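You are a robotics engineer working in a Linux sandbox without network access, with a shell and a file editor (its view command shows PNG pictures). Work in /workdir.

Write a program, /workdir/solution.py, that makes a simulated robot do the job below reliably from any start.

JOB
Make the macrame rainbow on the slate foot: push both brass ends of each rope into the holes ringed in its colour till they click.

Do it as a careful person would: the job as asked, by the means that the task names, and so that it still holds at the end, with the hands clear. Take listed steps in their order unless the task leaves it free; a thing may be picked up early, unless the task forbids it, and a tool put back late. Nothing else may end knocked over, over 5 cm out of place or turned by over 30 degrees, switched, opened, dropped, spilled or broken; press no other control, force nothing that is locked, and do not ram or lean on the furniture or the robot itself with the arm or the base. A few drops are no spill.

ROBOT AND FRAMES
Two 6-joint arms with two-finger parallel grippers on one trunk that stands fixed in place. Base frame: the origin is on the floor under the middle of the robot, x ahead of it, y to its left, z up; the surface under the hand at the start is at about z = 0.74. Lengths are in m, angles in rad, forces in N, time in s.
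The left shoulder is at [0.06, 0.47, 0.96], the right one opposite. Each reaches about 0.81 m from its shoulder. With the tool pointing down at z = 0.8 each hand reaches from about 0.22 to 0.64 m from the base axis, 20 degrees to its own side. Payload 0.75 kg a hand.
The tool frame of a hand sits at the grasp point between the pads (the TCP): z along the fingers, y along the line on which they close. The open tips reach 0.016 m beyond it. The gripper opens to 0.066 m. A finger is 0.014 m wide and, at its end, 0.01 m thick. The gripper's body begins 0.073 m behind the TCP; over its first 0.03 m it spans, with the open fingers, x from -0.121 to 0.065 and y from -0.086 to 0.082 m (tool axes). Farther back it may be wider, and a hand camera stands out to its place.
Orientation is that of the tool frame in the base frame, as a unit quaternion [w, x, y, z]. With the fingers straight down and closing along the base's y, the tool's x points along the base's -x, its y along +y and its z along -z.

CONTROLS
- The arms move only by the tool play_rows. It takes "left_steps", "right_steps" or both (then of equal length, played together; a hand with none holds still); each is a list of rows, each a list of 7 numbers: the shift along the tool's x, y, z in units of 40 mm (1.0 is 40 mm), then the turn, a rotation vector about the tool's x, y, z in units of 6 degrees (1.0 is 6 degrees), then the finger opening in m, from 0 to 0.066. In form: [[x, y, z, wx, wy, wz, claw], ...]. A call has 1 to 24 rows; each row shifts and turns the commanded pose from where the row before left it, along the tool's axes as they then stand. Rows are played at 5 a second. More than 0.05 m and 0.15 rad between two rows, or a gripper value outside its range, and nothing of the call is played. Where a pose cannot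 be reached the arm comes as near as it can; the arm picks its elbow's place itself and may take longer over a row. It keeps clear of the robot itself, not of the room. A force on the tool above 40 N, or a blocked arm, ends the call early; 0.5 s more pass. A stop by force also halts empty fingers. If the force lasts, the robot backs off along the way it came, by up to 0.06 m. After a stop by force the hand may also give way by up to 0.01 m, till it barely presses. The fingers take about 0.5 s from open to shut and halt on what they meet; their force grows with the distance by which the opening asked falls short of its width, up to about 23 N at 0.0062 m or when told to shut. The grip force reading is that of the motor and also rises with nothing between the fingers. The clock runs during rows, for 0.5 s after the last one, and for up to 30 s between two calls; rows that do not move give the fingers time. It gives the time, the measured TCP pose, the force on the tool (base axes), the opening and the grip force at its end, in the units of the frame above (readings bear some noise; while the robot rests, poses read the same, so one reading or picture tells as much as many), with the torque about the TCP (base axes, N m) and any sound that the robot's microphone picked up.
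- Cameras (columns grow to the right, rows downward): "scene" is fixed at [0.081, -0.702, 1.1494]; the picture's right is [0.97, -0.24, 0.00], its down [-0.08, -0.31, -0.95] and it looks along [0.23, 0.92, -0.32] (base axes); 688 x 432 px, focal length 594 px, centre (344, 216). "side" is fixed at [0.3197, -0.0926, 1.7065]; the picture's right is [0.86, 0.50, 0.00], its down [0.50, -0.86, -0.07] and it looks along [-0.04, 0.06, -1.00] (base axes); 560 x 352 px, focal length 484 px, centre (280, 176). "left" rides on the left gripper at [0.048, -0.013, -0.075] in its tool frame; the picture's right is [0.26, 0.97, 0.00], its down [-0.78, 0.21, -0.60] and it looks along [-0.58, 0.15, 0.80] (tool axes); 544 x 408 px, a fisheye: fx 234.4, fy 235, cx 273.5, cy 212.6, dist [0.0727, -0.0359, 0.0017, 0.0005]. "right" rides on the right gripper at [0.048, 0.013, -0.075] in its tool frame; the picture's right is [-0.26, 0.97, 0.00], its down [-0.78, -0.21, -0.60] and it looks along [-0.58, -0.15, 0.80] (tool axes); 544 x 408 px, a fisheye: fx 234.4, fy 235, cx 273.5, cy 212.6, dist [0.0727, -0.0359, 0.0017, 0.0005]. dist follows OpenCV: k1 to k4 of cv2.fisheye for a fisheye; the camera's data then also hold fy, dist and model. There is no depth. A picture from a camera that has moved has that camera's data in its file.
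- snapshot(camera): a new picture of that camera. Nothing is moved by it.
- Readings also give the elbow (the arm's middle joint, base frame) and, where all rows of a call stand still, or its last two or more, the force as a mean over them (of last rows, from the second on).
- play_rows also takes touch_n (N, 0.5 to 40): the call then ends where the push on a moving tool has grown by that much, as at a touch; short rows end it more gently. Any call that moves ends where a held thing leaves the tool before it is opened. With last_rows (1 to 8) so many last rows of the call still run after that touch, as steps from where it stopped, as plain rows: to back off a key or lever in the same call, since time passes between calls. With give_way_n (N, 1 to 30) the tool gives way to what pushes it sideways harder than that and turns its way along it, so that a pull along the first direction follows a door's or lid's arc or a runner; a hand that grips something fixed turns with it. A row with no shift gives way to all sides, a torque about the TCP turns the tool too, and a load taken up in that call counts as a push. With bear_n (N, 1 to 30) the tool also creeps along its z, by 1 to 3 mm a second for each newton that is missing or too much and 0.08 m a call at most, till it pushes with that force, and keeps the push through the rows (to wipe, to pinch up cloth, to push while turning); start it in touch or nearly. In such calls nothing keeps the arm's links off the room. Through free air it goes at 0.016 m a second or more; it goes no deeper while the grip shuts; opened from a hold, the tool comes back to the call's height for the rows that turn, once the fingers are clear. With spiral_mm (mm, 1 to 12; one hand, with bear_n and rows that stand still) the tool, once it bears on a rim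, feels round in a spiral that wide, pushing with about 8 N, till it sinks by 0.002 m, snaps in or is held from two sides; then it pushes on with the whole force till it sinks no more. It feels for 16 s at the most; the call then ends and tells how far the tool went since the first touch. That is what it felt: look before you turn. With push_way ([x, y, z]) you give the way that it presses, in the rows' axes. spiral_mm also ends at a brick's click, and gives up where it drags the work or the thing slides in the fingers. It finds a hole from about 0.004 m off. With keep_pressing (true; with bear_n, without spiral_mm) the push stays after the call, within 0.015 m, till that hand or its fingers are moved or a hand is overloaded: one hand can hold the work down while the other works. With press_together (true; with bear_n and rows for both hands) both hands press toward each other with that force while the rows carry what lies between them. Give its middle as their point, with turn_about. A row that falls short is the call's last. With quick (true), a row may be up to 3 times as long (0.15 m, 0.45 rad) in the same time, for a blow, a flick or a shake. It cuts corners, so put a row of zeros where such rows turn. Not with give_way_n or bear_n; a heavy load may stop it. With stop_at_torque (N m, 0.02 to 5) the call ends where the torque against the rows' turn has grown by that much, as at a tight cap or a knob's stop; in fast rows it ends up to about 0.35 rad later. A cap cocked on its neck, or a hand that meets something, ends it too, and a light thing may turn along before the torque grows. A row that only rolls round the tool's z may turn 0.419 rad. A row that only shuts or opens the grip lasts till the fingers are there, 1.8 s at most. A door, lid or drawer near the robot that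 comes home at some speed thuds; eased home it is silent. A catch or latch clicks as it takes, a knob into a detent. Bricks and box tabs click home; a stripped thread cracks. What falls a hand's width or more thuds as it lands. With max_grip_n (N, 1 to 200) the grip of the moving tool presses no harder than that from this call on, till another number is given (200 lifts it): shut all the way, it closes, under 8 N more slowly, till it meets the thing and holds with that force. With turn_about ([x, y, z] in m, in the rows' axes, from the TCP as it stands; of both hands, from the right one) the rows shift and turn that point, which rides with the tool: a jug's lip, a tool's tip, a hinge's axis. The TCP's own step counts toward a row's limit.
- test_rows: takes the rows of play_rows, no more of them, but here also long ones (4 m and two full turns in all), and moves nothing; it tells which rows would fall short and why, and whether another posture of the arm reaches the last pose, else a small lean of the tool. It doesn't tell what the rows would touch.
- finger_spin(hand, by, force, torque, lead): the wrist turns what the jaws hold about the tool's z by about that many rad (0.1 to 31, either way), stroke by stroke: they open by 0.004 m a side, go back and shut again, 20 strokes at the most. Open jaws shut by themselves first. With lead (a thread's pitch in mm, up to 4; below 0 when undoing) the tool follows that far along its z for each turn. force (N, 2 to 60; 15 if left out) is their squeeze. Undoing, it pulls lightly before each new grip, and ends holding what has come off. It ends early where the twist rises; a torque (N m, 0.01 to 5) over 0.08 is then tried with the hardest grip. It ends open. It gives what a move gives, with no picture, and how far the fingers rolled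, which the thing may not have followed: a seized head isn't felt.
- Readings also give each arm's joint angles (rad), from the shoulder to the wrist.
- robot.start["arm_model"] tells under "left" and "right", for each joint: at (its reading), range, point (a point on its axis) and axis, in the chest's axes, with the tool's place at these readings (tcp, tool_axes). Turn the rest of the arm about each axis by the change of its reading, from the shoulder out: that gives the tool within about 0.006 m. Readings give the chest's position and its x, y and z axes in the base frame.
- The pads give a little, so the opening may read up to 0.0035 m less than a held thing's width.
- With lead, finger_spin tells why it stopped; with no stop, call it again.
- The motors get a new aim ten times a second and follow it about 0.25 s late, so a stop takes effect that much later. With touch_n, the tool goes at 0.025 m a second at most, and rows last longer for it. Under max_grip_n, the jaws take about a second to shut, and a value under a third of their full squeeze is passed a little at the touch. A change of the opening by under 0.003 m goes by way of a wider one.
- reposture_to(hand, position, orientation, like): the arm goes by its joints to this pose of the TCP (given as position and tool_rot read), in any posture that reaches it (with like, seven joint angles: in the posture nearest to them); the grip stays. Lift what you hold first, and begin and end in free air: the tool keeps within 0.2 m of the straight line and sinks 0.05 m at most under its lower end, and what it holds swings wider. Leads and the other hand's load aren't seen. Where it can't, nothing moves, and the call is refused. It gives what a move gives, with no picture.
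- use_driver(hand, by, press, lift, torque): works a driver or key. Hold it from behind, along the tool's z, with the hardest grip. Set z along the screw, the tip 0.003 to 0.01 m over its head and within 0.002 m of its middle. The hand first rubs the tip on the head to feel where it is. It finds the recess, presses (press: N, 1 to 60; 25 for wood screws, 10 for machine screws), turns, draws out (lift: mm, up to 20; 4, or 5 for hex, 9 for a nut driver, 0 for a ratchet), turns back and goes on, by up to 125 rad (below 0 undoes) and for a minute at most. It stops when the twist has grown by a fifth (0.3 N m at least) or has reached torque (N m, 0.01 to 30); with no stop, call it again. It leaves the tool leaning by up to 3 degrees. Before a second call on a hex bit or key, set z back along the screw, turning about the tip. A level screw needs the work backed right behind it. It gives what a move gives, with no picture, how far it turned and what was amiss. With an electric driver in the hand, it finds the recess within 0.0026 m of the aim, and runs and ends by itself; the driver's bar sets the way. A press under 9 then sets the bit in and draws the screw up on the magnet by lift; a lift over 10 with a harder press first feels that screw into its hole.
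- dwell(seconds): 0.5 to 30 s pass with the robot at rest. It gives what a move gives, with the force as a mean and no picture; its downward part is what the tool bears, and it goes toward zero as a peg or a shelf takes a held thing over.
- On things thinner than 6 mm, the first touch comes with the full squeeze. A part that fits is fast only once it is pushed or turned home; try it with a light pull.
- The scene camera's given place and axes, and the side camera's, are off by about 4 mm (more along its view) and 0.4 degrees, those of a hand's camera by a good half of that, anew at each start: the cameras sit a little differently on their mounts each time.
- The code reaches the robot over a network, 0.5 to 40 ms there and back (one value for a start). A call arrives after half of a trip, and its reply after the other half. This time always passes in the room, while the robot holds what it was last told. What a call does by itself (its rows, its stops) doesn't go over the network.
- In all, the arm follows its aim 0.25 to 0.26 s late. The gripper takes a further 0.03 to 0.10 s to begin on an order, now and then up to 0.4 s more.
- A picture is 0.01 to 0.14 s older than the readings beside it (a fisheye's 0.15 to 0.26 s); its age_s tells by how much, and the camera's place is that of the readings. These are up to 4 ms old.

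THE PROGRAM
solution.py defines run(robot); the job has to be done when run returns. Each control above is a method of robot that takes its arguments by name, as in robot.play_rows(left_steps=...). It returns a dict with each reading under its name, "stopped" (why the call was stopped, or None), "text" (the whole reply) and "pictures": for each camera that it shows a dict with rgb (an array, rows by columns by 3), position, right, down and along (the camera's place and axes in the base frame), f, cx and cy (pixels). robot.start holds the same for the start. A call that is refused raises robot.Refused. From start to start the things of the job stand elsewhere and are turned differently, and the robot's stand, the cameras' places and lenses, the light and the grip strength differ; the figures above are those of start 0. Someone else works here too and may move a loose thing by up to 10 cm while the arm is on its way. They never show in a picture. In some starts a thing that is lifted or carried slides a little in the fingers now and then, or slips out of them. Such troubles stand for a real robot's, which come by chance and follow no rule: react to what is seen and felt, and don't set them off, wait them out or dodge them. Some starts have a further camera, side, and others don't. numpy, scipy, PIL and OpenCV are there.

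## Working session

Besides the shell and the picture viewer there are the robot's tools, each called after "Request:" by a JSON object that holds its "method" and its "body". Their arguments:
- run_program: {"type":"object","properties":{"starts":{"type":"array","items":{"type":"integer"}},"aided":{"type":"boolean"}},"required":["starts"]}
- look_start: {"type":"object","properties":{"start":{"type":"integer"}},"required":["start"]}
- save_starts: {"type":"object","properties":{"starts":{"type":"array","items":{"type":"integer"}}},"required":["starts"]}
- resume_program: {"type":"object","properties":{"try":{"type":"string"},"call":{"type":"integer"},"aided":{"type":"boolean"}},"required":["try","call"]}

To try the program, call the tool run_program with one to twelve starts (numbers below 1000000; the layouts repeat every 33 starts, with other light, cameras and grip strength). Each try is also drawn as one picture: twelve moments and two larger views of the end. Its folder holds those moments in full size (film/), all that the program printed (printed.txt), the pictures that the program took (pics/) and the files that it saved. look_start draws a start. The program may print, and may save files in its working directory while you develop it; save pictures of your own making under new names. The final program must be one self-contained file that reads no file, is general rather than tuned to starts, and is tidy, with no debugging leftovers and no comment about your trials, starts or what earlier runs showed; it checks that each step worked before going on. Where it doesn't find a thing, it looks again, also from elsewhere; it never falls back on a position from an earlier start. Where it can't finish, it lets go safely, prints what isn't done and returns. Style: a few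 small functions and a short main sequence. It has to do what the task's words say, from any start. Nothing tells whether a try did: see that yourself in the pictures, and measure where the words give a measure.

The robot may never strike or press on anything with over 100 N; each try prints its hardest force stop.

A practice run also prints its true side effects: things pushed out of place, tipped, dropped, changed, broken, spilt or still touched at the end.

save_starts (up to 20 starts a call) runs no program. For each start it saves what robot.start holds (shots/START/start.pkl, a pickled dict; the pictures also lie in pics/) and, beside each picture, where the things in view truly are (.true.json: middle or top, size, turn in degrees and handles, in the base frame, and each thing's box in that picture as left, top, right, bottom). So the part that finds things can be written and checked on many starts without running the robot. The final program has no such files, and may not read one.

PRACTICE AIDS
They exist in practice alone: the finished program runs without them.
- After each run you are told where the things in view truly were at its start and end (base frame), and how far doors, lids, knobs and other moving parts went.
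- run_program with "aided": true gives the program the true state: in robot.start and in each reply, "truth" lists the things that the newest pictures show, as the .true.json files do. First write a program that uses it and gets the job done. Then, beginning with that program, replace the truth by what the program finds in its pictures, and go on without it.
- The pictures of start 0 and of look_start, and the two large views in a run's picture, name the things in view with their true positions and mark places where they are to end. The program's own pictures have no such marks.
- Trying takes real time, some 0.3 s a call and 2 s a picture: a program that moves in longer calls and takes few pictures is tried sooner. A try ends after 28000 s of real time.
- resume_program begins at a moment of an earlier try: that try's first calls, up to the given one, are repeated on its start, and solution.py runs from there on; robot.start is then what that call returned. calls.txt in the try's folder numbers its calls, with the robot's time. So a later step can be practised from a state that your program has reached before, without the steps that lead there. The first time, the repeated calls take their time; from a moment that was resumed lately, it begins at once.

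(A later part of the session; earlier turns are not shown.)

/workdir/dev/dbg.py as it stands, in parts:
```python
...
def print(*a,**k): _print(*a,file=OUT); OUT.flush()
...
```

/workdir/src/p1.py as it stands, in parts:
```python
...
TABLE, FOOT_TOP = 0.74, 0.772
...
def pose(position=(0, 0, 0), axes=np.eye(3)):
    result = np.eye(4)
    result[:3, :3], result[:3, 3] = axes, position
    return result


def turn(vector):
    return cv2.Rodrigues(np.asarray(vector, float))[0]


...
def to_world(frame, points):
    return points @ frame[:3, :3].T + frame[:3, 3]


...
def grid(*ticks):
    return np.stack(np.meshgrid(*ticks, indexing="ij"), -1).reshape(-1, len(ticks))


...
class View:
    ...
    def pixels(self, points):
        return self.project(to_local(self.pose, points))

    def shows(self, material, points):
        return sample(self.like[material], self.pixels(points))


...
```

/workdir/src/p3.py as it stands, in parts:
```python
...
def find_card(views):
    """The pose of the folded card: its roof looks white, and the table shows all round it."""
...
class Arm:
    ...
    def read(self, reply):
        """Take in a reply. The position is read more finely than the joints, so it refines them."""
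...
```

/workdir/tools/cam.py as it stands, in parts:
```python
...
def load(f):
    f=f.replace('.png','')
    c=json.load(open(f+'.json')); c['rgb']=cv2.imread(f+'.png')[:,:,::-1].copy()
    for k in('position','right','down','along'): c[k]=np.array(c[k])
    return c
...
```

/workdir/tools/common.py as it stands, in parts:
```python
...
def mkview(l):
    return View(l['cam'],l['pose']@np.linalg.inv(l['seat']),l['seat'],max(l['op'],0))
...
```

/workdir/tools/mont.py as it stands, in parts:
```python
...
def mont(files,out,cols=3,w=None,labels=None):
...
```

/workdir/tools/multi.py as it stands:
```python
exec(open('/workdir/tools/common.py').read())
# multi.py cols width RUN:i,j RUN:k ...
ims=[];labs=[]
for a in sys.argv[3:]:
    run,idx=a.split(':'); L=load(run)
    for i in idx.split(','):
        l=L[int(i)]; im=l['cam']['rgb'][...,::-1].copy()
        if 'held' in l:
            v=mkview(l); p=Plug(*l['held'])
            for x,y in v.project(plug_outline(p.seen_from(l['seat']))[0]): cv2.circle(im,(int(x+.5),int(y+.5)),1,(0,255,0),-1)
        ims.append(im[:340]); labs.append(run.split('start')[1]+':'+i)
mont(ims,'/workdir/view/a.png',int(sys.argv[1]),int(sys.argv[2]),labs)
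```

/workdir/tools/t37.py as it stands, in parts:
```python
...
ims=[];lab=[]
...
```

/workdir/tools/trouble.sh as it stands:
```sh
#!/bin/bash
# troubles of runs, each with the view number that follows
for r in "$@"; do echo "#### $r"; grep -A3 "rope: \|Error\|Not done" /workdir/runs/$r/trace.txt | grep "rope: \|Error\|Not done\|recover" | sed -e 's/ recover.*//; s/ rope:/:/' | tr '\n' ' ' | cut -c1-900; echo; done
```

Request:
{"method": "run_program", "body": {"starts": [34,68,69,72,73,74,75,77,78,80,81,83], "aided": true}}

```text
start 34: the program ran to its end; ended at 550 s after 444 calls; force stops 0; side effects: none; picture: runs/035_start34/film.png
truly, at the start (base frame, m): blue rope middle [0.316, -0.084, 0.747]; blue rope brass end middle [0.315, -0.022, 0.748], turned -149.0 degrees; blue rope brass end middle [0.355, -0.033, 0.748], turned 162.0 degrees; yellow rope middle [0.3, -0.176, 0.75]; yellow rope brass end middle [0.274, -0.08, 0.748], turned 176.0 degrees; yellow rope brass end middle [0.384, -0.127, 0.75], turned 119.0 degrees; red rope middle [0.173, -0.249, 0.746]; red rope brass end middle [0.193, -0.146, 0.748], turned -103.0 degrees; red rope brass end middle [0.23, -0.16, 0.748], turned 158.0 degrees; rainbow picture card middle [0.468, 0.118, 0.803], turned -110.0 degrees; slate rainbow foot middle [0.448, -0.142, 0.756], turned -95.0 degrees; maroon cord middle [0.616, -0.002, 0.741]; white cord middle [0.616, -0.288, 0.741]
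truly, at the end (base frame, m): blue rope middle [0.447, -0.144, 0.838]; blue rope brass end middle [0.444, -0.178, 0.778], turned -20.0 degrees; blue rope brass end middle [0.451, -0.107, 0.778], turned 1.0 degrees; yellow rope middle [0.437, -0.14, 0.855]; yellow rope brass end middle [0.441, -0.205, 0.778], turned -30.0 degrees; yellow rope brass end middle [0.454, -0.079, 0.778], turned -17.0 degrees; red rope middle [0.458, -0.143, 0.876]; red rope brass end middle [0.438, -0.233, 0.778], turned 28.0 degrees; red rope brass end middle [0.456, -0.051, 0.778], turned 4.0 degrees; slate rainbow foot middle [0.447, -0.142, 0.756], turned -96.0 degrees; white cord middle [0.616, -0.288, 0.741]
SEATED {'red': {1, -1}, 'yellow': {1, -1}, 'blue': {1, -1}}

start 68: the program ran to its end; ended at 866 s after 697 calls; force stops 0; side effects: none; picture: runs/035_start68/film.png
truly, at the start (base frame, m): blue rope middle [0.397, -0.155, 0.747]; blue rope brass end middle [0.382, -0.094, 0.748], turned -115.0 degrees; blue rope brass end middle [0.421, -0.096, 0.748], turned 177.0 degrees; yellow rope middle [0.346, -0.049, 0.747]; yellow rope brass end middle [0.338, 0.036, 0.748], turned -24.0 degrees; yellow rope brass end middle [0.377, 0.03, 0.748], turned 175.0 degrees; red rope middle [0.267, -0.077, 0.747]; red rope brass end middle [0.262, 0.028, 0.748], turned -3.0 degrees; red rope brass end middle [0.301, 0.025, 0.748], turned 174.0 degrees; slate rainbow foot middle [0.512, -0.08, 0.756], turned -96.0 degrees; white cord middle [0.616, -0.238, 0.741]; rainbow picture card middle [0.425, 0.189, 0.803], turned -95.0 degrees; maroon cord middle [0.616, 0.048, 0.741]
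truly, at the end (base frame, m): blue rope middle [0.512, -0.081, 0.838]; blue rope brass end middle [0.505, -0.116, 0.778], turned -9.0 degrees; blue rope brass end middle [0.514, -0.045, 0.778], turned -11.0 degrees; yellow rope middle [0.511, -0.081, 0.858]; yellow rope brass end middle [0.502, -0.144, 0.779], turned -3.0 degrees; yellow rope brass end middle [0.517, -0.017, 0.778], turned -8.0 degrees; red rope middle [0.518, -0.084, 0.877]; red rope brass end middle [0.499, -0.172, 0.778], turned 24.0 degrees; red rope brass end middle [0.521, 0.01, 0.778], turned 3.0 degrees; slate rainbow foot middle [0.51, -0.081, 0.756], turned -97.0 degrees; white cord middle [0.616, -0.238, 0.741]; maroon cord middle [0.616, 0.048, 0.741]; rainbow picture card middle [0.426, 0.193, 0.803], turned -94.0 degrees
SEATED {'red': {1, -1}, 'yellow': {1, -1}, 'blue': {1, -1}}

start 69: the program ran to its end; ended at 501 s after 413 calls; force stops 0; side effects: none; picture: runs/035_start69/film.png
truly, at the start (base frame, m): blue rope middle [0.361, -0.104, 0.747]; blue rope brass end middle [0.373, -0.042, 0.748], turned -31.0 degrees; blue rope brass end middle [0.408, -0.061, 0.748], turned 152.0 degrees; yellow rope middle [0.273, -0.009, 0.747]; yellow rope brass end middle [0.284, 0.078, 0.748], turned -107.0 degrees; yellow rope brass end middle [0.321, 0.06, 0.748], turned -135.0 degrees; red rope middle [0.249, -0.322, 0.753]; red rope brass end middle [0.338, -0.266, 0.749], turned -9.0 degrees; red rope brass end middle [0.335, -0.325, 0.749], turned 26.0 degrees; rainbow picture card middle [0.431, 0.202, 0.803], turned -104.0 degrees; slate rainbow foot middle [0.504, -0.08, 0.756], turned -95.0 degrees; white cord middle [0.616, -0.238, 0.741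]; maroon cord middle [0.616, 0.048, 0.741]; red tea towel middle [0.491, -0.704, 0.756]
truly, at the end (base frame, m): blue rope middle [0.504, -0.081, 0.838]; blue rope brass end middle [0.499, -0.117, 0.778], turned -4.0 degrees; blue rope brass end middle [0.506, -0.045, 0.778], turned -3.0 degrees; yellow rope middle [0.505, -0.081, 0.857]; yellow rope brass end middle [0.496, -0.144, 0.778], turned -3.0 degrees; yellow rope brass end middle [0.509, -0.018, 0.778], turned -6.0 degrees; red rope middle [0.527, -0.089, 0.871]; red rope brass end middle [0.512, 0.01, 0.778], turned 148.0 degrees; red rope brass end middle [0.493, -0.172, 0.778], turned -153.0 degrees; white cord middle [0.616, -0.238, 0.741]; slate rainbow foot middle [0.502, -0.081, 0.756], turned -96.0 degrees; rainbow picture card middle [0.438, 0.204, 0.803], turned -100.0 degrees; red tea towel middle [0.491, -0.704, 0.756]
SEATED {'red': {1, -1}, 'yellow': {1, -1}, 'blue': {1, -1}}

start 72: the program ran to its end; ended at 738 s after 591 calls; force stops 0; side effects: none; picture: runs/035_start72/film.png
truly, at the start (base frame, m): blue rope middle [0.346, -0.134, 0.747]; blue rope brass end middle [0.337, -0.071, 0.748], turned 178.0 degrees; blue rope brass end middle [0.377, -0.079, 0.748], turned 169.0 degrees; yellow rope middle [0.283, -0.161, 0.753]; yellow rope brass end middle [0.265, -0.079, 0.748], turned -136.0 degrees; yellow rope brass end middle [0.305, -0.079, 0.748], turned -107.0 degrees; red rope middle [0.253, -0.107, 0.747]; red rope brass end middle [0.221, -0.006, 0.748], turned 7.0 degrees; red rope brass end middle [0.26, -0.001, 0.748], turned -174.0 degrees; white cord middle [0.616, -0.288, 0.741]; slate rainbow foot middle [0.49, -0.129, 0.756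], turned -68.0 degrees; rainbow picture card middle [0.46, 0.148, 0.803], turned -108.0 degrees
truly, at the end (base frame, m): blue rope middle [0.485, -0.131, 0.838]; blue rope brass end middle [0.498, -0.165, 0.778], turned 29.0 degrees; blue rope brass end middle [0.471, -0.099, 0.778], turned 21.0 degrees; yellow rope middle [0.48, -0.136, 0.857]; yellow rope brass end middle [0.508, -0.191, 0.778], turned 23.0 degrees; yellow rope brass end middle [0.461, -0.073, 0.778], turned 27.0 degrees; red rope middle [0.493, -0.127, 0.876]; red rope brass end middle [0.519, -0.217, 0.778], turned 51.0 degrees; red rope brass end middle [0.45, -0.047, 0.778], turned 22.0 degrees; white cord middle [0.616, -0.288, 0.741]; slate rainbow foot middle [0.485, -0.132, 0.756], turned -68.0 degrees
SEATED {'red': {1, -1}, 'yellow': {1, -1}, 'blue': {1, -1}}

start 73: the program ran to its end; ended at 533 s after 441 calls; force stops 0; side effects: none; picture: runs/035_start73/film.png
truly, at the start (base frame, m): blue rope middle [0.413, -0.144, 0.747]; blue rope brass end middle [0.391, -0.085, 0.748], turned 179.0 degrees; blue rope brass end middle [0.431, -0.083, 0.748], turned -178.0 degrees; yellow rope middle [0.354, -0.096, 0.748]; yellow rope brass end middle [0.337, -0.013, 0.748], turned 180.0 degrees; yellow rope brass end middle [0.377, -0.012, 0.748], turned -179.0 degrees; red rope middle [0.293, -0.159, 0.747]; red rope brass end middle [0.256, -0.063, 0.748], turned 20.0 degrees; red rope brass end middle [0.294, -0.05, 0.748], turned -159.0 degrees; slate rainbow foot middle [0.515, -0.139, 0.756], turned -100.0 degrees; rainbow picture card middle [0.456, 0.158, 0.803], turned -92.0 degrees; white cord middle [0.666, -0.288, 0.741]
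truly, at the end (base frame, m): blue rope middle [0.515, -0.139, 0.838]; blue rope brass end middle [0.508, -0.174, 0.778], turned -9.0 degrees; blue rope brass end middle [0.52, -0.104, 0.778], turned -4.0 degrees; yellow rope middle [0.513, -0.141, 0.858]; yellow rope brass end middle [0.503, -0.202, 0.778], turned -4.0 degrees; yellow rope brass end middle [0.525, -0.076, 0.778], turned -9.0 degrees; red rope middle [0.526, -0.148, 0.875]; red rope brass end middle [0.498, -0.229, 0.778], turned 22.0 degrees; red rope brass end middle [0.53, -0.049, 0.778], turned -4.0 degrees; slate rainbow foot middle [0.514, -0.139, 0.756], turned -100.0 degrees; white cord middle [0.666, -0.288, 0.741]; rainbow picture card middle [0.456, 0.158, 0.803], turned -92.0 degrees
SEATED {'red': {1, -1}, 'yellow': {1, -1}, 'blue': {1, -1}}

start 74: the program ran to its end; ended at 520 s after 416 calls; force stops 0; side effects: none; picture: runs/035_start74/film.png
truly, at the start (base frame, m): blue rope middle [0.353, -0.089, 0.747]; blue rope brass end middle [0.333, -0.028, 0.748], turned -117.0 degrees; blue rope brass end middle [0.373, -0.028, 0.748], turned -179.0 degrees; yellow rope middle [0.331, -0.036, 0.752]; yellow rope brass end middle [0.311, 0.045, 0.748], turned 3.0 degrees; yellow rope brass end middle [0.351, 0.047, 0.748], turned -177.0 degrees; red rope middle [0.258, -0.115, 0.747]; red rope brass end middle [0.203, -0.025, 0.748], turned 23.0 degrees; red rope brass end middle [0.24, -0.011, 0.748], turned -160.0 degrees; slate rainbow foot middle [0.461, -0.092, 0.756], turned -99.0 degrees; rainbow picture card middle [0.488, 0.177, 0.803], turned -107.0 degrees; white cord middle [0.616, -0.238, 0.741]; maroon cord middle [0.616, 0.048, 0.741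]
truly, at the end (base frame, m): blue rope middle [0.46, -0.094, 0.838]; blue rope brass end middle [0.452, -0.129, 0.778], turned -11.0 degrees; blue rope brass end middle [0.464, -0.058, 0.778], turned -14.0 degrees; yellow rope middle [0.451, -0.094, 0.857]; yellow rope brass end middle [0.447, -0.156, 0.778], turned -23.0 degrees; yellow rope brass end middle [0.469, -0.031, 0.778], turned -8.0 degrees; red rope middle [0.468, -0.095, 0.876]; red rope brass end middle [0.442, -0.184, 0.778], turned 25.0 degrees; red rope brass end middle [0.474, -0.004, 0.778], turned 0.0 degrees; slate rainbow foot middle [0.458, -0.094, 0.756], turned -100.0 degrees; white cord middle [0.616, -0.238, 0.741]; maroon cord middle [0.616, 0.048, 0.741]; rainbow picture card middle [0.488, 0.177, 0.803], turned -107.0 degrees
SEATED {'red': {1, -1}, 'yellow': {1, -1}, 'blue': {1, -1}}

start 75: the program ran to its end; ended at 585 s after 462 calls; force stops 0; side effects: none; picture: runs/035_start75/film.png
truly, at the start (base frame, m): blue rope middle [0.382, -0.044, 0.747]; blue rope brass end middle [0.394, 0.019, 0.748], turned 158.0 degrees; blue rope brass end middle [0.428, -0.001, 0.748], turned 150.0 degrees; yellow rope middle [0.324, -0.044, 0.751]; yellow rope brass end middle [0.311, 0.037, 0.748], turned -160.0 degrees; yellow rope brass end middle [0.35, 0.038, 0.748], turned -166.0 degrees; red rope middle [0.244, -0.105, 0.747]; red rope brass end middle [0.221, -0.002, 0.748], turned 3.0 degrees; red rope brass end middle [0.261, 0.0, 0.748], turned -179.0 degrees; rainbow picture card middle [0.529, 0.144, 0.803], turned -85.0 degrees; slate rainbow foot middle [0.525, -0.122, 0.756], turned -91.0 degrees; maroon cord middle [0.616, 0.048,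 0.741]; white cord middle [0.616, -0.238, 0.741]
truly, at the end (base frame, m): blue rope middle [0.524, -0.122, 0.838]; blue rope brass end middle [0.522, -0.158, 0.778], turned -2.0 degrees; blue rope brass end middle [0.523, -0.087, 0.778], turned -4.0 degrees; yellow rope middle [0.518, -0.127, 0.857]; yellow rope brass end middle [0.52, -0.186, 0.778], turned -3.0 degrees; yellow rope brass end middle [0.524, -0.059, 0.778], turned 1.0 degrees; red rope middle [0.528, -0.123, 0.877]; red rope brass end middle [0.52, -0.214, 0.778], turned 2.0 degrees; red rope brass end middle [0.525, -0.031, 0.778], turned -1.0 degrees; slate rainbow foot middle [0.522, -0.123, 0.756], turned -91.0 degrees; white cord middle [0.616, -0.238, 0.741]; rainbow picture card middle [0.529, 0.144, 0.803], turned -85.0 degrees
SEATED {'red': {1, -1}, 'yellow': {1, -1}, 'blue': {1, -1}}

start 77: the program ran to its end; ended at 771 s after 588 calls; force stops 0; side effects: none; picture: runs/035_start77/film.png
truly, at the start (base frame, m): blue rope middle [0.368, -0.187, 0.747]; blue rope brass end middle [0.407, -0.137, 0.748], turned -16.0 degrees; blue rope brass end middle [0.369, -0.123, 0.748], turned -22.0 degrees; yellow rope middle [0.343, -0.065, 0.747]; yellow rope brass end middle [0.353, 0.019, 0.748], turned -20.0 degrees; yellow rope brass end middle [0.391, 0.006, 0.748], turned -20.0 degrees; red rope middle [0.275, -0.155, 0.747]; red rope brass end middle [0.244, -0.054, 0.748], turned 8.0 degrees; red rope brass end middle [0.283, -0.05, 0.748], turned -174.0 degrees; rainbow picture card middle [0.514, 0.127, 0.803], turned -81.0 degrees; slate rainbow foot middle [0.506, -0.17, 0.756], turned -110.0 degrees; maroon cord middle [0.616, -0.002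, 0.741]; white cord middle [0.616, -0.288, 0.741]
truly, at the end (base frame, m): blue rope middle [0.506, -0.17, 0.838]; blue rope brass end middle [0.519, -0.136, 0.778], turned -173.0 degrees; blue rope brass end middle [0.494, -0.203, 0.778], turned 158.0 degrees; yellow rope middle [0.508, -0.171, 0.858]; yellow rope brass end middle [0.484, -0.229, 0.778], turned -16.0 degrees; yellow rope brass end middle [0.529, -0.11, 0.778], turned -14.0 degrees; red rope middle [0.517, -0.173, 0.876]; red rope brass end middle [0.475, -0.255, 0.778], turned 10.0 degrees; red rope brass end middle [0.539, -0.084, 0.778], turned -14.0 degrees; slate rainbow foot middle [0.506, -0.169, 0.756], turned -110.0 degrees; white cord middle [0.616, -0.288, 0.741]
SEATED {'red': {1, -1}, 'yellow': {1, -1}, 'blue': {1, -1}}

start 78: the program ran to its end; ended at 496 s after 405 calls; force stops 0; side effects: none; picture: runs/035_start78/film.png
truly, at the start (base frame, m): blue rope middle [0.368, -0.184, 0.747]; blue rope brass end middle [0.337, -0.129, 0.748], turned 10.0 degrees; blue rope brass end middle [0.376, -0.121, 0.748], turned -167.0 degrees; yellow rope middle [0.339, -0.016, 0.747]; yellow rope brass end middle [0.294, 0.055, 0.748], turned 4.0 degrees; yellow rope brass end middle [0.331, 0.068, 0.748], turned -158.0 degrees; red rope middle [0.271, -0.068, 0.747]; red rope brass end middle [0.213, 0.019, 0.748], turned 25.0 degrees; red rope brass end middle [0.249, 0.035, 0.748], turned -157.0 degrees; rainbow picture card middle [0.445, 0.134, 0.803], turned -100.0 degrees; slate rainbow foot middle [0.467, -0.13, 0.756], turned -98.0 degrees; maroon cord middle [0.616, 0.048, 0.741]; white cord middle [0.616, -0.238, 0.741]
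truly, at the end (base frame, m): blue rope middle [0.466, -0.131, 0.838]; blue rope brass end middle [0.46, -0.166, 0.778], turned -11.0 degrees; blue rope brass end middle [0.47, -0.095, 0.778], turned -12.0 degrees; yellow rope middle [0.466, -0.131, 0.858]; yellow rope brass end middle [0.456, -0.194, 0.778], turned -9.0 degrees; yellow rope brass end middle [0.475, -0.068, 0.778], turned -3.0 degrees; red rope middle [0.471, -0.131, 0.877]; red rope brass end middle [0.452, -0.221, 0.779], turned 24.0 degrees; red rope brass end middle [0.479, -0.04, 0.778], turned 15.0 degrees; slate rainbow foot middle [0.465, -0.131, 0.756], turned -99.0 degrees; white cord middle [0.616, -0.238, 0.741]
SEATED {'red': {1, -1}, 'yellow': {1, -1}, 'blue': {1, -1}}

start 80: the program ran to its end; ended at 582 s after 445 calls; force stops 0; side effects: none; picture: runs/035_start80/film.png
truly, at the start (base frame, m): blue rope middle [0.414, -0.094, 0.747]; blue rope brass end middle [0.367, -0.051, 0.748], turned 28.0 degrees; blue rope brass end middle [0.402, -0.032, 0.748], turned -150.0 degrees; yellow rope middle [0.269, -0.061, 0.747]; yellow rope brass end middle [0.276, 0.023, 0.748], turned -29.0 degrees; yellow rope brass end middle [0.314, 0.01, 0.748], turned 163.0 degrees; red rope middle [0.251, -0.22, 0.747]; red rope brass end middle [0.19, -0.135, 0.748], turned 27.0 degrees; red rope brass end middle [0.226, -0.118, 0.748], turned -156.0 degrees; slate rainbow foot middle [0.49, -0.135, 0.756], turned -88.0 degrees; rainbow picture card middle [0.406, 0.171, 0.803], turned -102.0 degrees; white cord middle [0.616, -0.238, 0.741]
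truly, at the end (base frame, m): blue rope middle [0.489, -0.136, 0.838]; blue rope brass end middle [0.488, -0.172, 0.778], turned 1.0 degrees; blue rope brass end middle [0.487, -0.1, 0.778], turned 0.0 degrees; yellow rope middle [0.488, -0.135, 0.858]; yellow rope brass end middle [0.488, -0.2, 0.778], turned 3.0 degrees; yellow rope brass end middle [0.486, -0.072, 0.778], turned 2.0 degrees; red rope middle [0.499, -0.135, 0.876]; red rope brass end middle [0.489, -0.228, 0.778], turned 38.0 degrees; red rope brass end middle [0.486, -0.045, 0.778], turned 1.0 degrees; slate rainbow foot middle [0.487, -0.136, 0.756], turned -89.0 degrees; white cord middle [0.616, -0.238, 0.741]; rainbow picture card middle [0.406, 0.171, 0.803], turned -102.0 degrees
SEATED {'red': {1, -1}, 'yellow': {1, -1}, 'blue': {1, -1}}

start 81: the program ran to its end; ended at 678 s after 519 calls; force stops 0; side effects: none; picture: runs/035_start81/film.png
truly, at the start (base frame, m): blue rope middle [0.319, -0.036, 0.747]; blue rope brass end middle [0.335, 0.026, 0.748], turned -127.0 degrees; blue rope brass end middle [0.369, 0.004, 0.748], turned 148.0 degrees; yellow rope middle [0.364, -0.129, 0.76]; yellow rope brass end middle [0.385, -0.202, 0.749], turned -34.0 degrees; yellow rope brass end middle [0.426, -0.184, 0.749], turned -20.0 degrees; red rope middle [0.278, -0.047, 0.758]; red rope brass end middle [0.193, 0.016, 0.748], turned 38.0 degrees; red rope brass end middle [0.223, 0.044, 0.749], turned -4.0 degrees; slate rainbow foot middle [0.493, -0.115, 0.756], turned -78.0 degrees; rainbow picture card middle [0.506, 0.149, 0.803], turned -87.0 degrees; white cord middle [0.616, -0.238, 0.741]; maroon cord middle [0.616, 0.048, 0.741]
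truly, at the end (base frame, m): blue rope middle [0.495, -0.115, 0.838]; blue rope brass end middle [0.499, -0.15, 0.778], turned 11.0 degrees; blue rope brass end middle [0.486, -0.08, 0.778], turned 11.0 degrees; yellow rope middle [0.511, -0.103, 0.85]; yellow rope brass end middle [0.48, -0.053, 0.778], turned -172.0 degrees; yellow rope brass end middle [0.504, -0.178, 0.778], turned -160.0 degrees; red rope middle [0.495, -0.115, 0.874]; red rope brass end middle [0.51, -0.205, 0.778], turned 61.0 degrees; red rope brass end middle [0.475, -0.025, 0.779], turned 11.0 degrees; slate rainbow foot middle [0.492, -0.115, 0.756], turned -79.0 degrees; rainbow picture card middle [0.506, 0.149, 0.803], turned -87.0 degrees; white cord middle [0.616, -0.238, 0.741]; maroon cord middle [0.616, 0.048, 0.741]
SEATED {'red': {1, -1}, 'yellow': {1, -1}, 'blue': {1, -1}}

start 83: the program ran to its end; ended at 876 s after 680 calls; force stops 0; side effects: none; picture: runs/035_start83/film.png
truly, at the start (base frame, m): blue rope middle [0.316, 0.078, 0.747]; blue rope brass end middle [0.315, 0.012, 0.749], turned -35.0 degrees; blue rope brass end middle [0.264, 0.036, 0.748], turned -34.0 degrees; yellow rope middle [0.313, -0.015, 0.747]; yellow rope brass end middle [0.313, 0.068, 0.748], turned -10.0 degrees; yellow rope brass end middle [0.355, 0.06, 0.748], turned -93.0 degrees; red rope middle [0.262, -0.108, 0.747]; red rope brass end middle [0.188, -0.033, 0.748], turned 36.0 degrees; red rope brass end middle [0.221, -0.01, 0.748], turned -148.0 degrees; slate rainbow foot middle [0.475, -0.072, 0.756], turned -92.0 degrees; rainbow picture card middle [0.475, 0.193, 0.803], turned -60.0 degrees; white cord middle [0.616, -0.188, 0.741]
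truly, at the end (base frame, m): blue rope middle [0.47, -0.074, 0.838]; blue rope brass end middle [0.468, -0.11, 0.778], turned -8.0 degrees; blue rope brass end middle [0.474, -0.039, 0.778], turned 25.0 degrees; yellow rope middle [0.477, -0.079, 0.857]; yellow rope brass end middle [0.466, -0.138, 0.779], turned 15.0 degrees; yellow rope brass end middle [0.476, -0.011, 0.778], turned -5.0 degrees; red rope middle [0.483, -0.077, 0.876]; red rope brass end middle [0.463, -0.166, 0.778], turned 27.0 degrees; red rope brass end middle [0.478, 0.017, 0.778], turned -4.0 degrees; slate rainbow foot middle [0.471, -0.075, 0.756], turned -95.0 degrees; white cord middle [0.616, -0.188, 0.741]; rainbow picture card middle [0.475, 0.193, 0.803], turned -60.0 degrees
SEATED {'red': {1, -1}, 'yellow': {1, -1}, 'blue': {1, -1}}
```

```bash
cd /workdir; tools/trouble.sh $(ls runs | grep ^035) | cut -c1-500; cat > tools/card.py <<'E'
import pickle,sys,numpy as np
for run in sys.argv[1:]:
    L=pickle.load(open(f'/workdir/runs/{run}/log.pkl','rb')); last={}
    for i,l in enumerate(L):
        for t in l['truth'] or []:
            if 'card' in t['name'] or 'cord' in t['name'] or 'towel' in t['name']:
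                c=np.array(t['centre']); n=t['name']
                if n in last and np.linalg.norm(c-last[n][1])>0.0016: print(run,n,'v',last[n][0],'->',i,last[n][1],c,l['fn'],'est',None if l['card'] is None else l['card'][:2,3].round(3))
                last[n]=(i,c)
E
python tools/card.py $(ls runs | grep "^03[2-5]")
```

```text
#### 035_start34

#### 035_start68
yellow: the grip is too shallow [256 310s v49] yellow: the arm fell short: stopped (right hand): the held thing left the tool; the commanded pose is now the measured one [302 364s v56] yellow: no loose end can be gripped [341 414s v64] yellow: something is in the fingers' way [400 496s v74] yellow: the fingers closed on nothing, or on the wrong thing [432 538s v78] 

#### 035_start69

#### 035_start72
red: something is in the fingers' way [60 76s v15] yellow: the arm fell short: stopped in row 1 (right hand): the held thing left the tool; the commanded pose is now the measured one [314 400s v63] 

#### 035_start73
blue: the arm fell short: stopped in row 1 (right hand): the held thing left the tool; the commanded pose is now the measured one [306 367s v61] 

#### 035_start74

#### 035_start75

#### 035_start77
red: something is in the fingers' way [46 52s v11] yellow: something is in the fingers' way [369 491s v69] 

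#### 035_start78

#### 035_start80

#### 035_start81

#### 035_start83
yellow: something is in the fingers' way [240 308s v48] blue: the grip is too shallow [469 597s v93] blue: the pin is jammed [600 774s v116] 

032_start20 rainbow picture card v 19 -> 20 [0.49  0.101 0.803] [0.505 0.106 0.803] ['choose_grasp', 'find_ends', 'views_of', 'view_of'] est [0.484 0.108]
033_start33 rainbow picture card v 87 -> 88 [0.504 0.179 0.803] [0.502 0.181 0.803] ['g', 'carry_first', 'g', 'check_hold'] est [0.514 0.204]
035_start68 rainbow picture card v 14 -> 15 [0.425 0.189 0.803] [0.427 0.19  0.803] ['run', 'plug_one_end', 'g', 'check_hold'] est [0.454 0.252]
035_start68 rainbow picture card v 15 -> 16 [0.427 0.19  0.803] [0.426 0.193 0.803] ['g', 'enter_hole', 'g', 'check_hold'] est [0.454 0.252]
035_start69 rainbow picture card v 14 -> 15 [0.431 0.202 0.803] [0.437 0.204 0.803] ['run', 'plug_one_end', 'g', 'check_hold'] est [0.484 0.378]
```

```bash
cd /workdir; cat > tools/t45.py <<'E'
exec(open('/workdir/tools/common.py').read())
from multiprocessing import Pool
import re
def prep(run):
    f=f'/tmp/card_{run}.pkl'
    if not os.path.exists(f):
        L=pickle.load(open(f'/workdir/runs/{run}/log.pkl','rb'))
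        n=next(i for i,l in enumerate(L) if l['card'] is not None or 'survey_rope' in l['fn'] or 'find_ends' in l['fn'])
        T=[t for l in L[:12] for t in l['truth'] or [] if 'card' in t['name']]; F=[t for l in L[:12] for t in l['truth'] or [] if 'slate' in t['name']]
        pickle.dump((L[:n+7],n,T[0] if T else None,F[0] if F else None),open(f,'wb'))
    L,n,T,F=pickle.load(open(f,'rb'))
    for l in L:
        if l['cam']['rgb'].ndim<3: l['cam']['rgb']=cv2.imdecode(l['cam']['rgb'],1)
    return L,n,T,F
def one(run):
    try: L,n,T,F=prep(run)
    except Exception as e: return run,None
    if T is None: return run,None
    t=time.time(); c=find_card([mkview(l) for l in L[1:n]])
    off=L[n]['foot'][:2,3]-F['centre'][:2]
    if c is None: return run,(999,'none n=%d'%n)
    e=c[:2,3]-off-T['centre'][:2]; dy=(np.degrees(np.arctan2(c[1,0],c[0,0]))-T['yaw'])%180-90
    return run,(np.linalg.norm(e)*1000,'err %s yaw %.0f true %s %s n=%d %.1fs'%((e*1000).round(),dy,T['centre'][:2],T['yaw'],n,time.time()-t))
if __name__=='__main__':
    R=[r for r in Pool(2).map(one,sys.argv[1:],1) if r[1]]
    R.sort(key=lambda r:-r[1][0]); print(len(R),np.percentile([r[1][0] for r in R],[25,50,75,90]))
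    for r in R[:22]: print(r[0],r[1][1])
E
OMP_NUM_THREADS=1 python tools/t45.py $(ls runs | grep "^03[0-5]")
```

```text
71 [ 6.063  9.018 28.693 69.44 ]
035_start69 err [ 52. 183.] yaw 4 true [0.431, 0.202] -104.0 n=4 0.4s
031_start4 err [ 23. 130.] yaw -34 true [0.513, 0.193] -81.0 n=4 0.5s
030_start4 err [ 22. 130.] yaw -34 true [0.513, 0.193] -81.0 n=4 0.7s
035_start75 err [ 45. 117.] yaw -45 true [0.529, 0.144] -85.0 n=4 0.4s
031_start53 err [  6. 125.] yaw -38 true [0.49, 0.101] -72.0 n=4 0.7s
030_start0 err [29. 78.] yaw -16 true [0.504, 0.179] -79.0 n=4 0.7s
031_start0 err [28. 78.] yaw -11 true [0.504, 0.179] -79.0 n=4 0.5s
035_start68 err [35. 60.] yaw -10 true [0.425, 0.189] -95.0 n=4 0.3s
033_start10 err [55.  3.] yaw -49 true [0.518, 0.2] -86.0 n=4 0.4s
032_start15 err [54.  2.] yaw -48 true [0.506, 0.149] -87.0 n=4 0.7s
032_start10 err [49. -3.] yaw -49 true [0.518, 0.2] -86.0 n=4 0.5s
031_start10 err [49. -3.] yaw -49 true [0.518, 0.2] -86.0 n=4 0.5s
031_start48 err [41.  9.] yaw 32 true [0.506, 0.149] -87.0 n=4 0.7s
035_start81 err [38.  7.] yaw 32 true [0.506, 0.149] -87.0 n=4 0.5s
033_start51 err [29. 18.] yaw -31 true [0.489, 0.143] -84.0 n=4 0.8s
030_start14 err [11. 31.] yaw 2 true [0.406, 0.171] -102.0 n=4 0.3s
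033_start15 err [31.  3.] yaw -38 true [0.506, 0.149] -87.0 n=4 0.6s
033_start33 err [23. 17.] yaw -31 true [0.504, 0.179] -79.0 n=4 0.5s
032_start33 err [22. 18.] yaw -31 true [0.504, 0.179] -79.0 n=4 0.5s
034_start33 err [22. 12.] yaw -31 true [0.504, 0.179] -79.0 n=4 0.6s
033_start43 err [ 10. -13.] yaw -18 true [0.518, 0.2] -87.0 n=4 0.4s
030_start10 err [13. -9.] yaw -24 true [0.518, 0.2] -86.0 n=4 0.4s
```

```bash
cd /workdir; python tools/multi.py 3 544 035_start68:1,2,3 035_start69:1,2,3 033_start33:1,2,3
```

```text
(no output)
```

View /workdir/view/a.png

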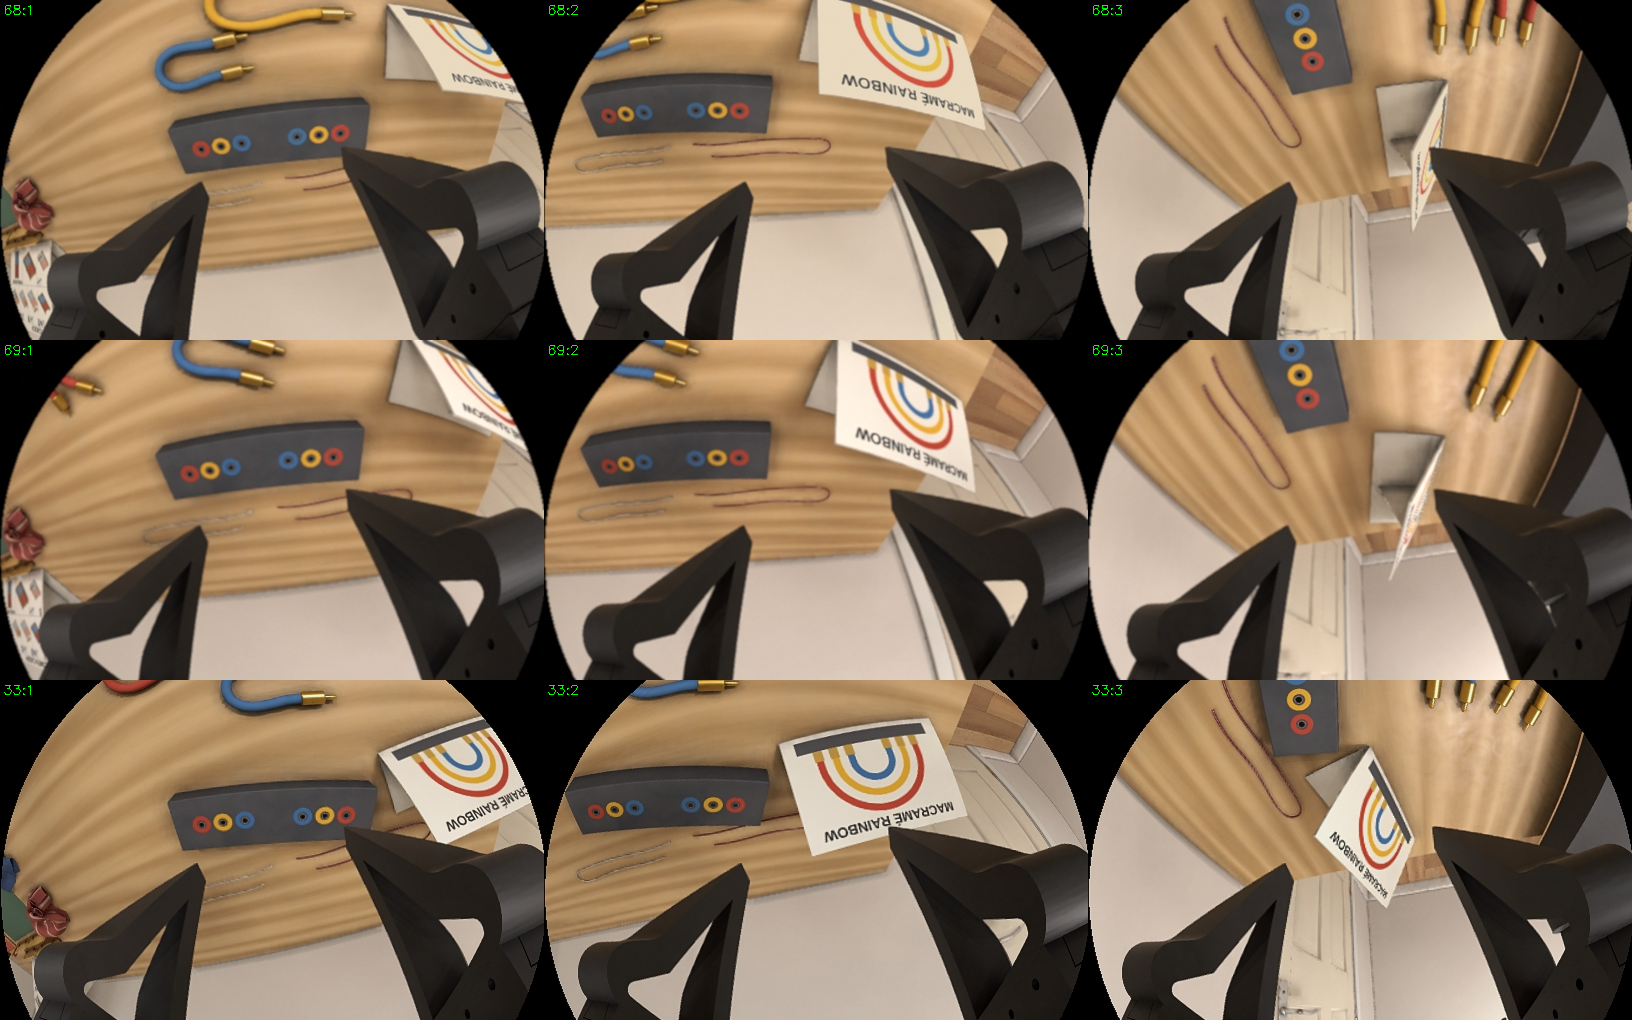

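```bash
cd /workdir; python - <<'E'
import json,glob
for s in (0,1,2):
    for t in json.load(open(f'shots/{s}/pics/000_scene.true.json'))['things']:
        if 'card' in t['name']: print(t)
E
cat > /tmp/c.py <<'E'
exec(open('/workdir/tools/t45.py').read().split("if __name__")[0])
from scipy.optimize import least_squares
# corners clicked in montage: (run,view):(bottom-left(y-),bottom-right(y+),top-right,top-left)
obs={('033_start33',2):[(780-544,744-680),(928-544,718-680),(967-544,816-680),(813-544,856-680)],
('033_start33',3):[(1369-1088,746-680),(1414-1088,843-680),(1387-1088,908-680),(1315-1088,836-680)],
('035_start69',2):[None,None,(975-544,490-340),(836-544,442-340)],
('035_start69',3):[(1444-1088,436-340),None,(1390-1088,579-340),None],
('035_start68',2):[None,None,(986-544,129),(819-544,93)],('035_start68',3):[(1447-1088,80),None,(1413-1088,230),(1412-1088,153)]}
D={}
for (run,i),pts in obs.items():
    L,n,T,F=prep(run); off=L[n]['foot'][:2,3]-F['centre'][:2]
    D[run,i]=(mkview(L[i]),pose((*(np.array(T['centre'][:2])+off),TABLE),turn(Z*np.radians((T['yaw']+180)%180-90))),pts)
def res(p):
    x0,x1,h,w=p; C=np.array([(x0,-w,0),(x0,w,0),(x1,w,h),(x1,-w,h)]); r=[]
    for v,P,pts in D.values():
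        px=v.pixels(to_world(P,C))
        r+=[px[k]-pt for k,pt in enumerate(pts) if pt]
    return np.ravel(r)
s=least_squares(res,[-0.04,0,0.126,0.1]); print(s.x.round(4),res(s.x).round(0))
x0,x1,h,w=s.x; ims=[]
for key in (('033_start33',2),('035_start69',2),('035_start68',2)):
    v,P,_=D[key]
    G=grid(np.linspace(1.1,-0.1,240),np.linspace(0.12,-0.12,360)); pts=np.c_[x0+(x1-x0)*G[:,0],G[:,1],h*G[:,0]].reshape(240,360,3)
    ims.append(cv2.remap(v.picture['rgb'][...,::-1].copy(),v.pixels(to_world(P,pts)).astype(np.float32),None,1))
    like=np.dstack([v.shows(m,to_world(P,pts)) for m in ('blue','yellow','red')]); ims.append((like*255).astype(np.uint8))
    like=np.dstack([v.shows(m,to_world(P,pts)) for m in ('slate','white','wood')]); ims.append((like*255).astype(np.uint8))
mont(ims,'/workdir/view/a.png',3,540,['']*9)
E
python /tmp/c.py
```

```text
{'name': 'rainbow picture card', 'centre': [0.504, 0.179, 0.803], 'size': [0.2, 0.098, 0.126], 'yaw': -79.0, 'tilt': 0, 'foot_top_z': [0.74, 0.866], 'box': [406, 184, 515, 298]}
{'name': 'rainbow picture card', 'centre': [0.468, 0.118, 0.803], 'size': [0.2, 0.098, 0.126], 'yaw': -110.0, 'tilt': 0, 'foot_top_z': [0.74, 0.866], 'box': [363, 78, 440, 209]}
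{'name': 'rainbow picture card', 'centre': [0.425, 0.189, 0.803], 'size': [0.2, 0.098, 0.126], 'yaw': -95.0, 'tilt': 0, 'foot_top_z': [0.74, 0.866], 'box': [133, 257, 228, 323]}
[-0.049  0.021  0.127  0.099] [-2. -1. -3.  1. -2.  2. -2.  1.  0. -0. -2. -5. -3.  2. -2.  1.  1. -2. -1. -4.  1. -3.  2.  1. -2.  1.  2. -0. -1. -0. -2.  3.  1. -1.]
```

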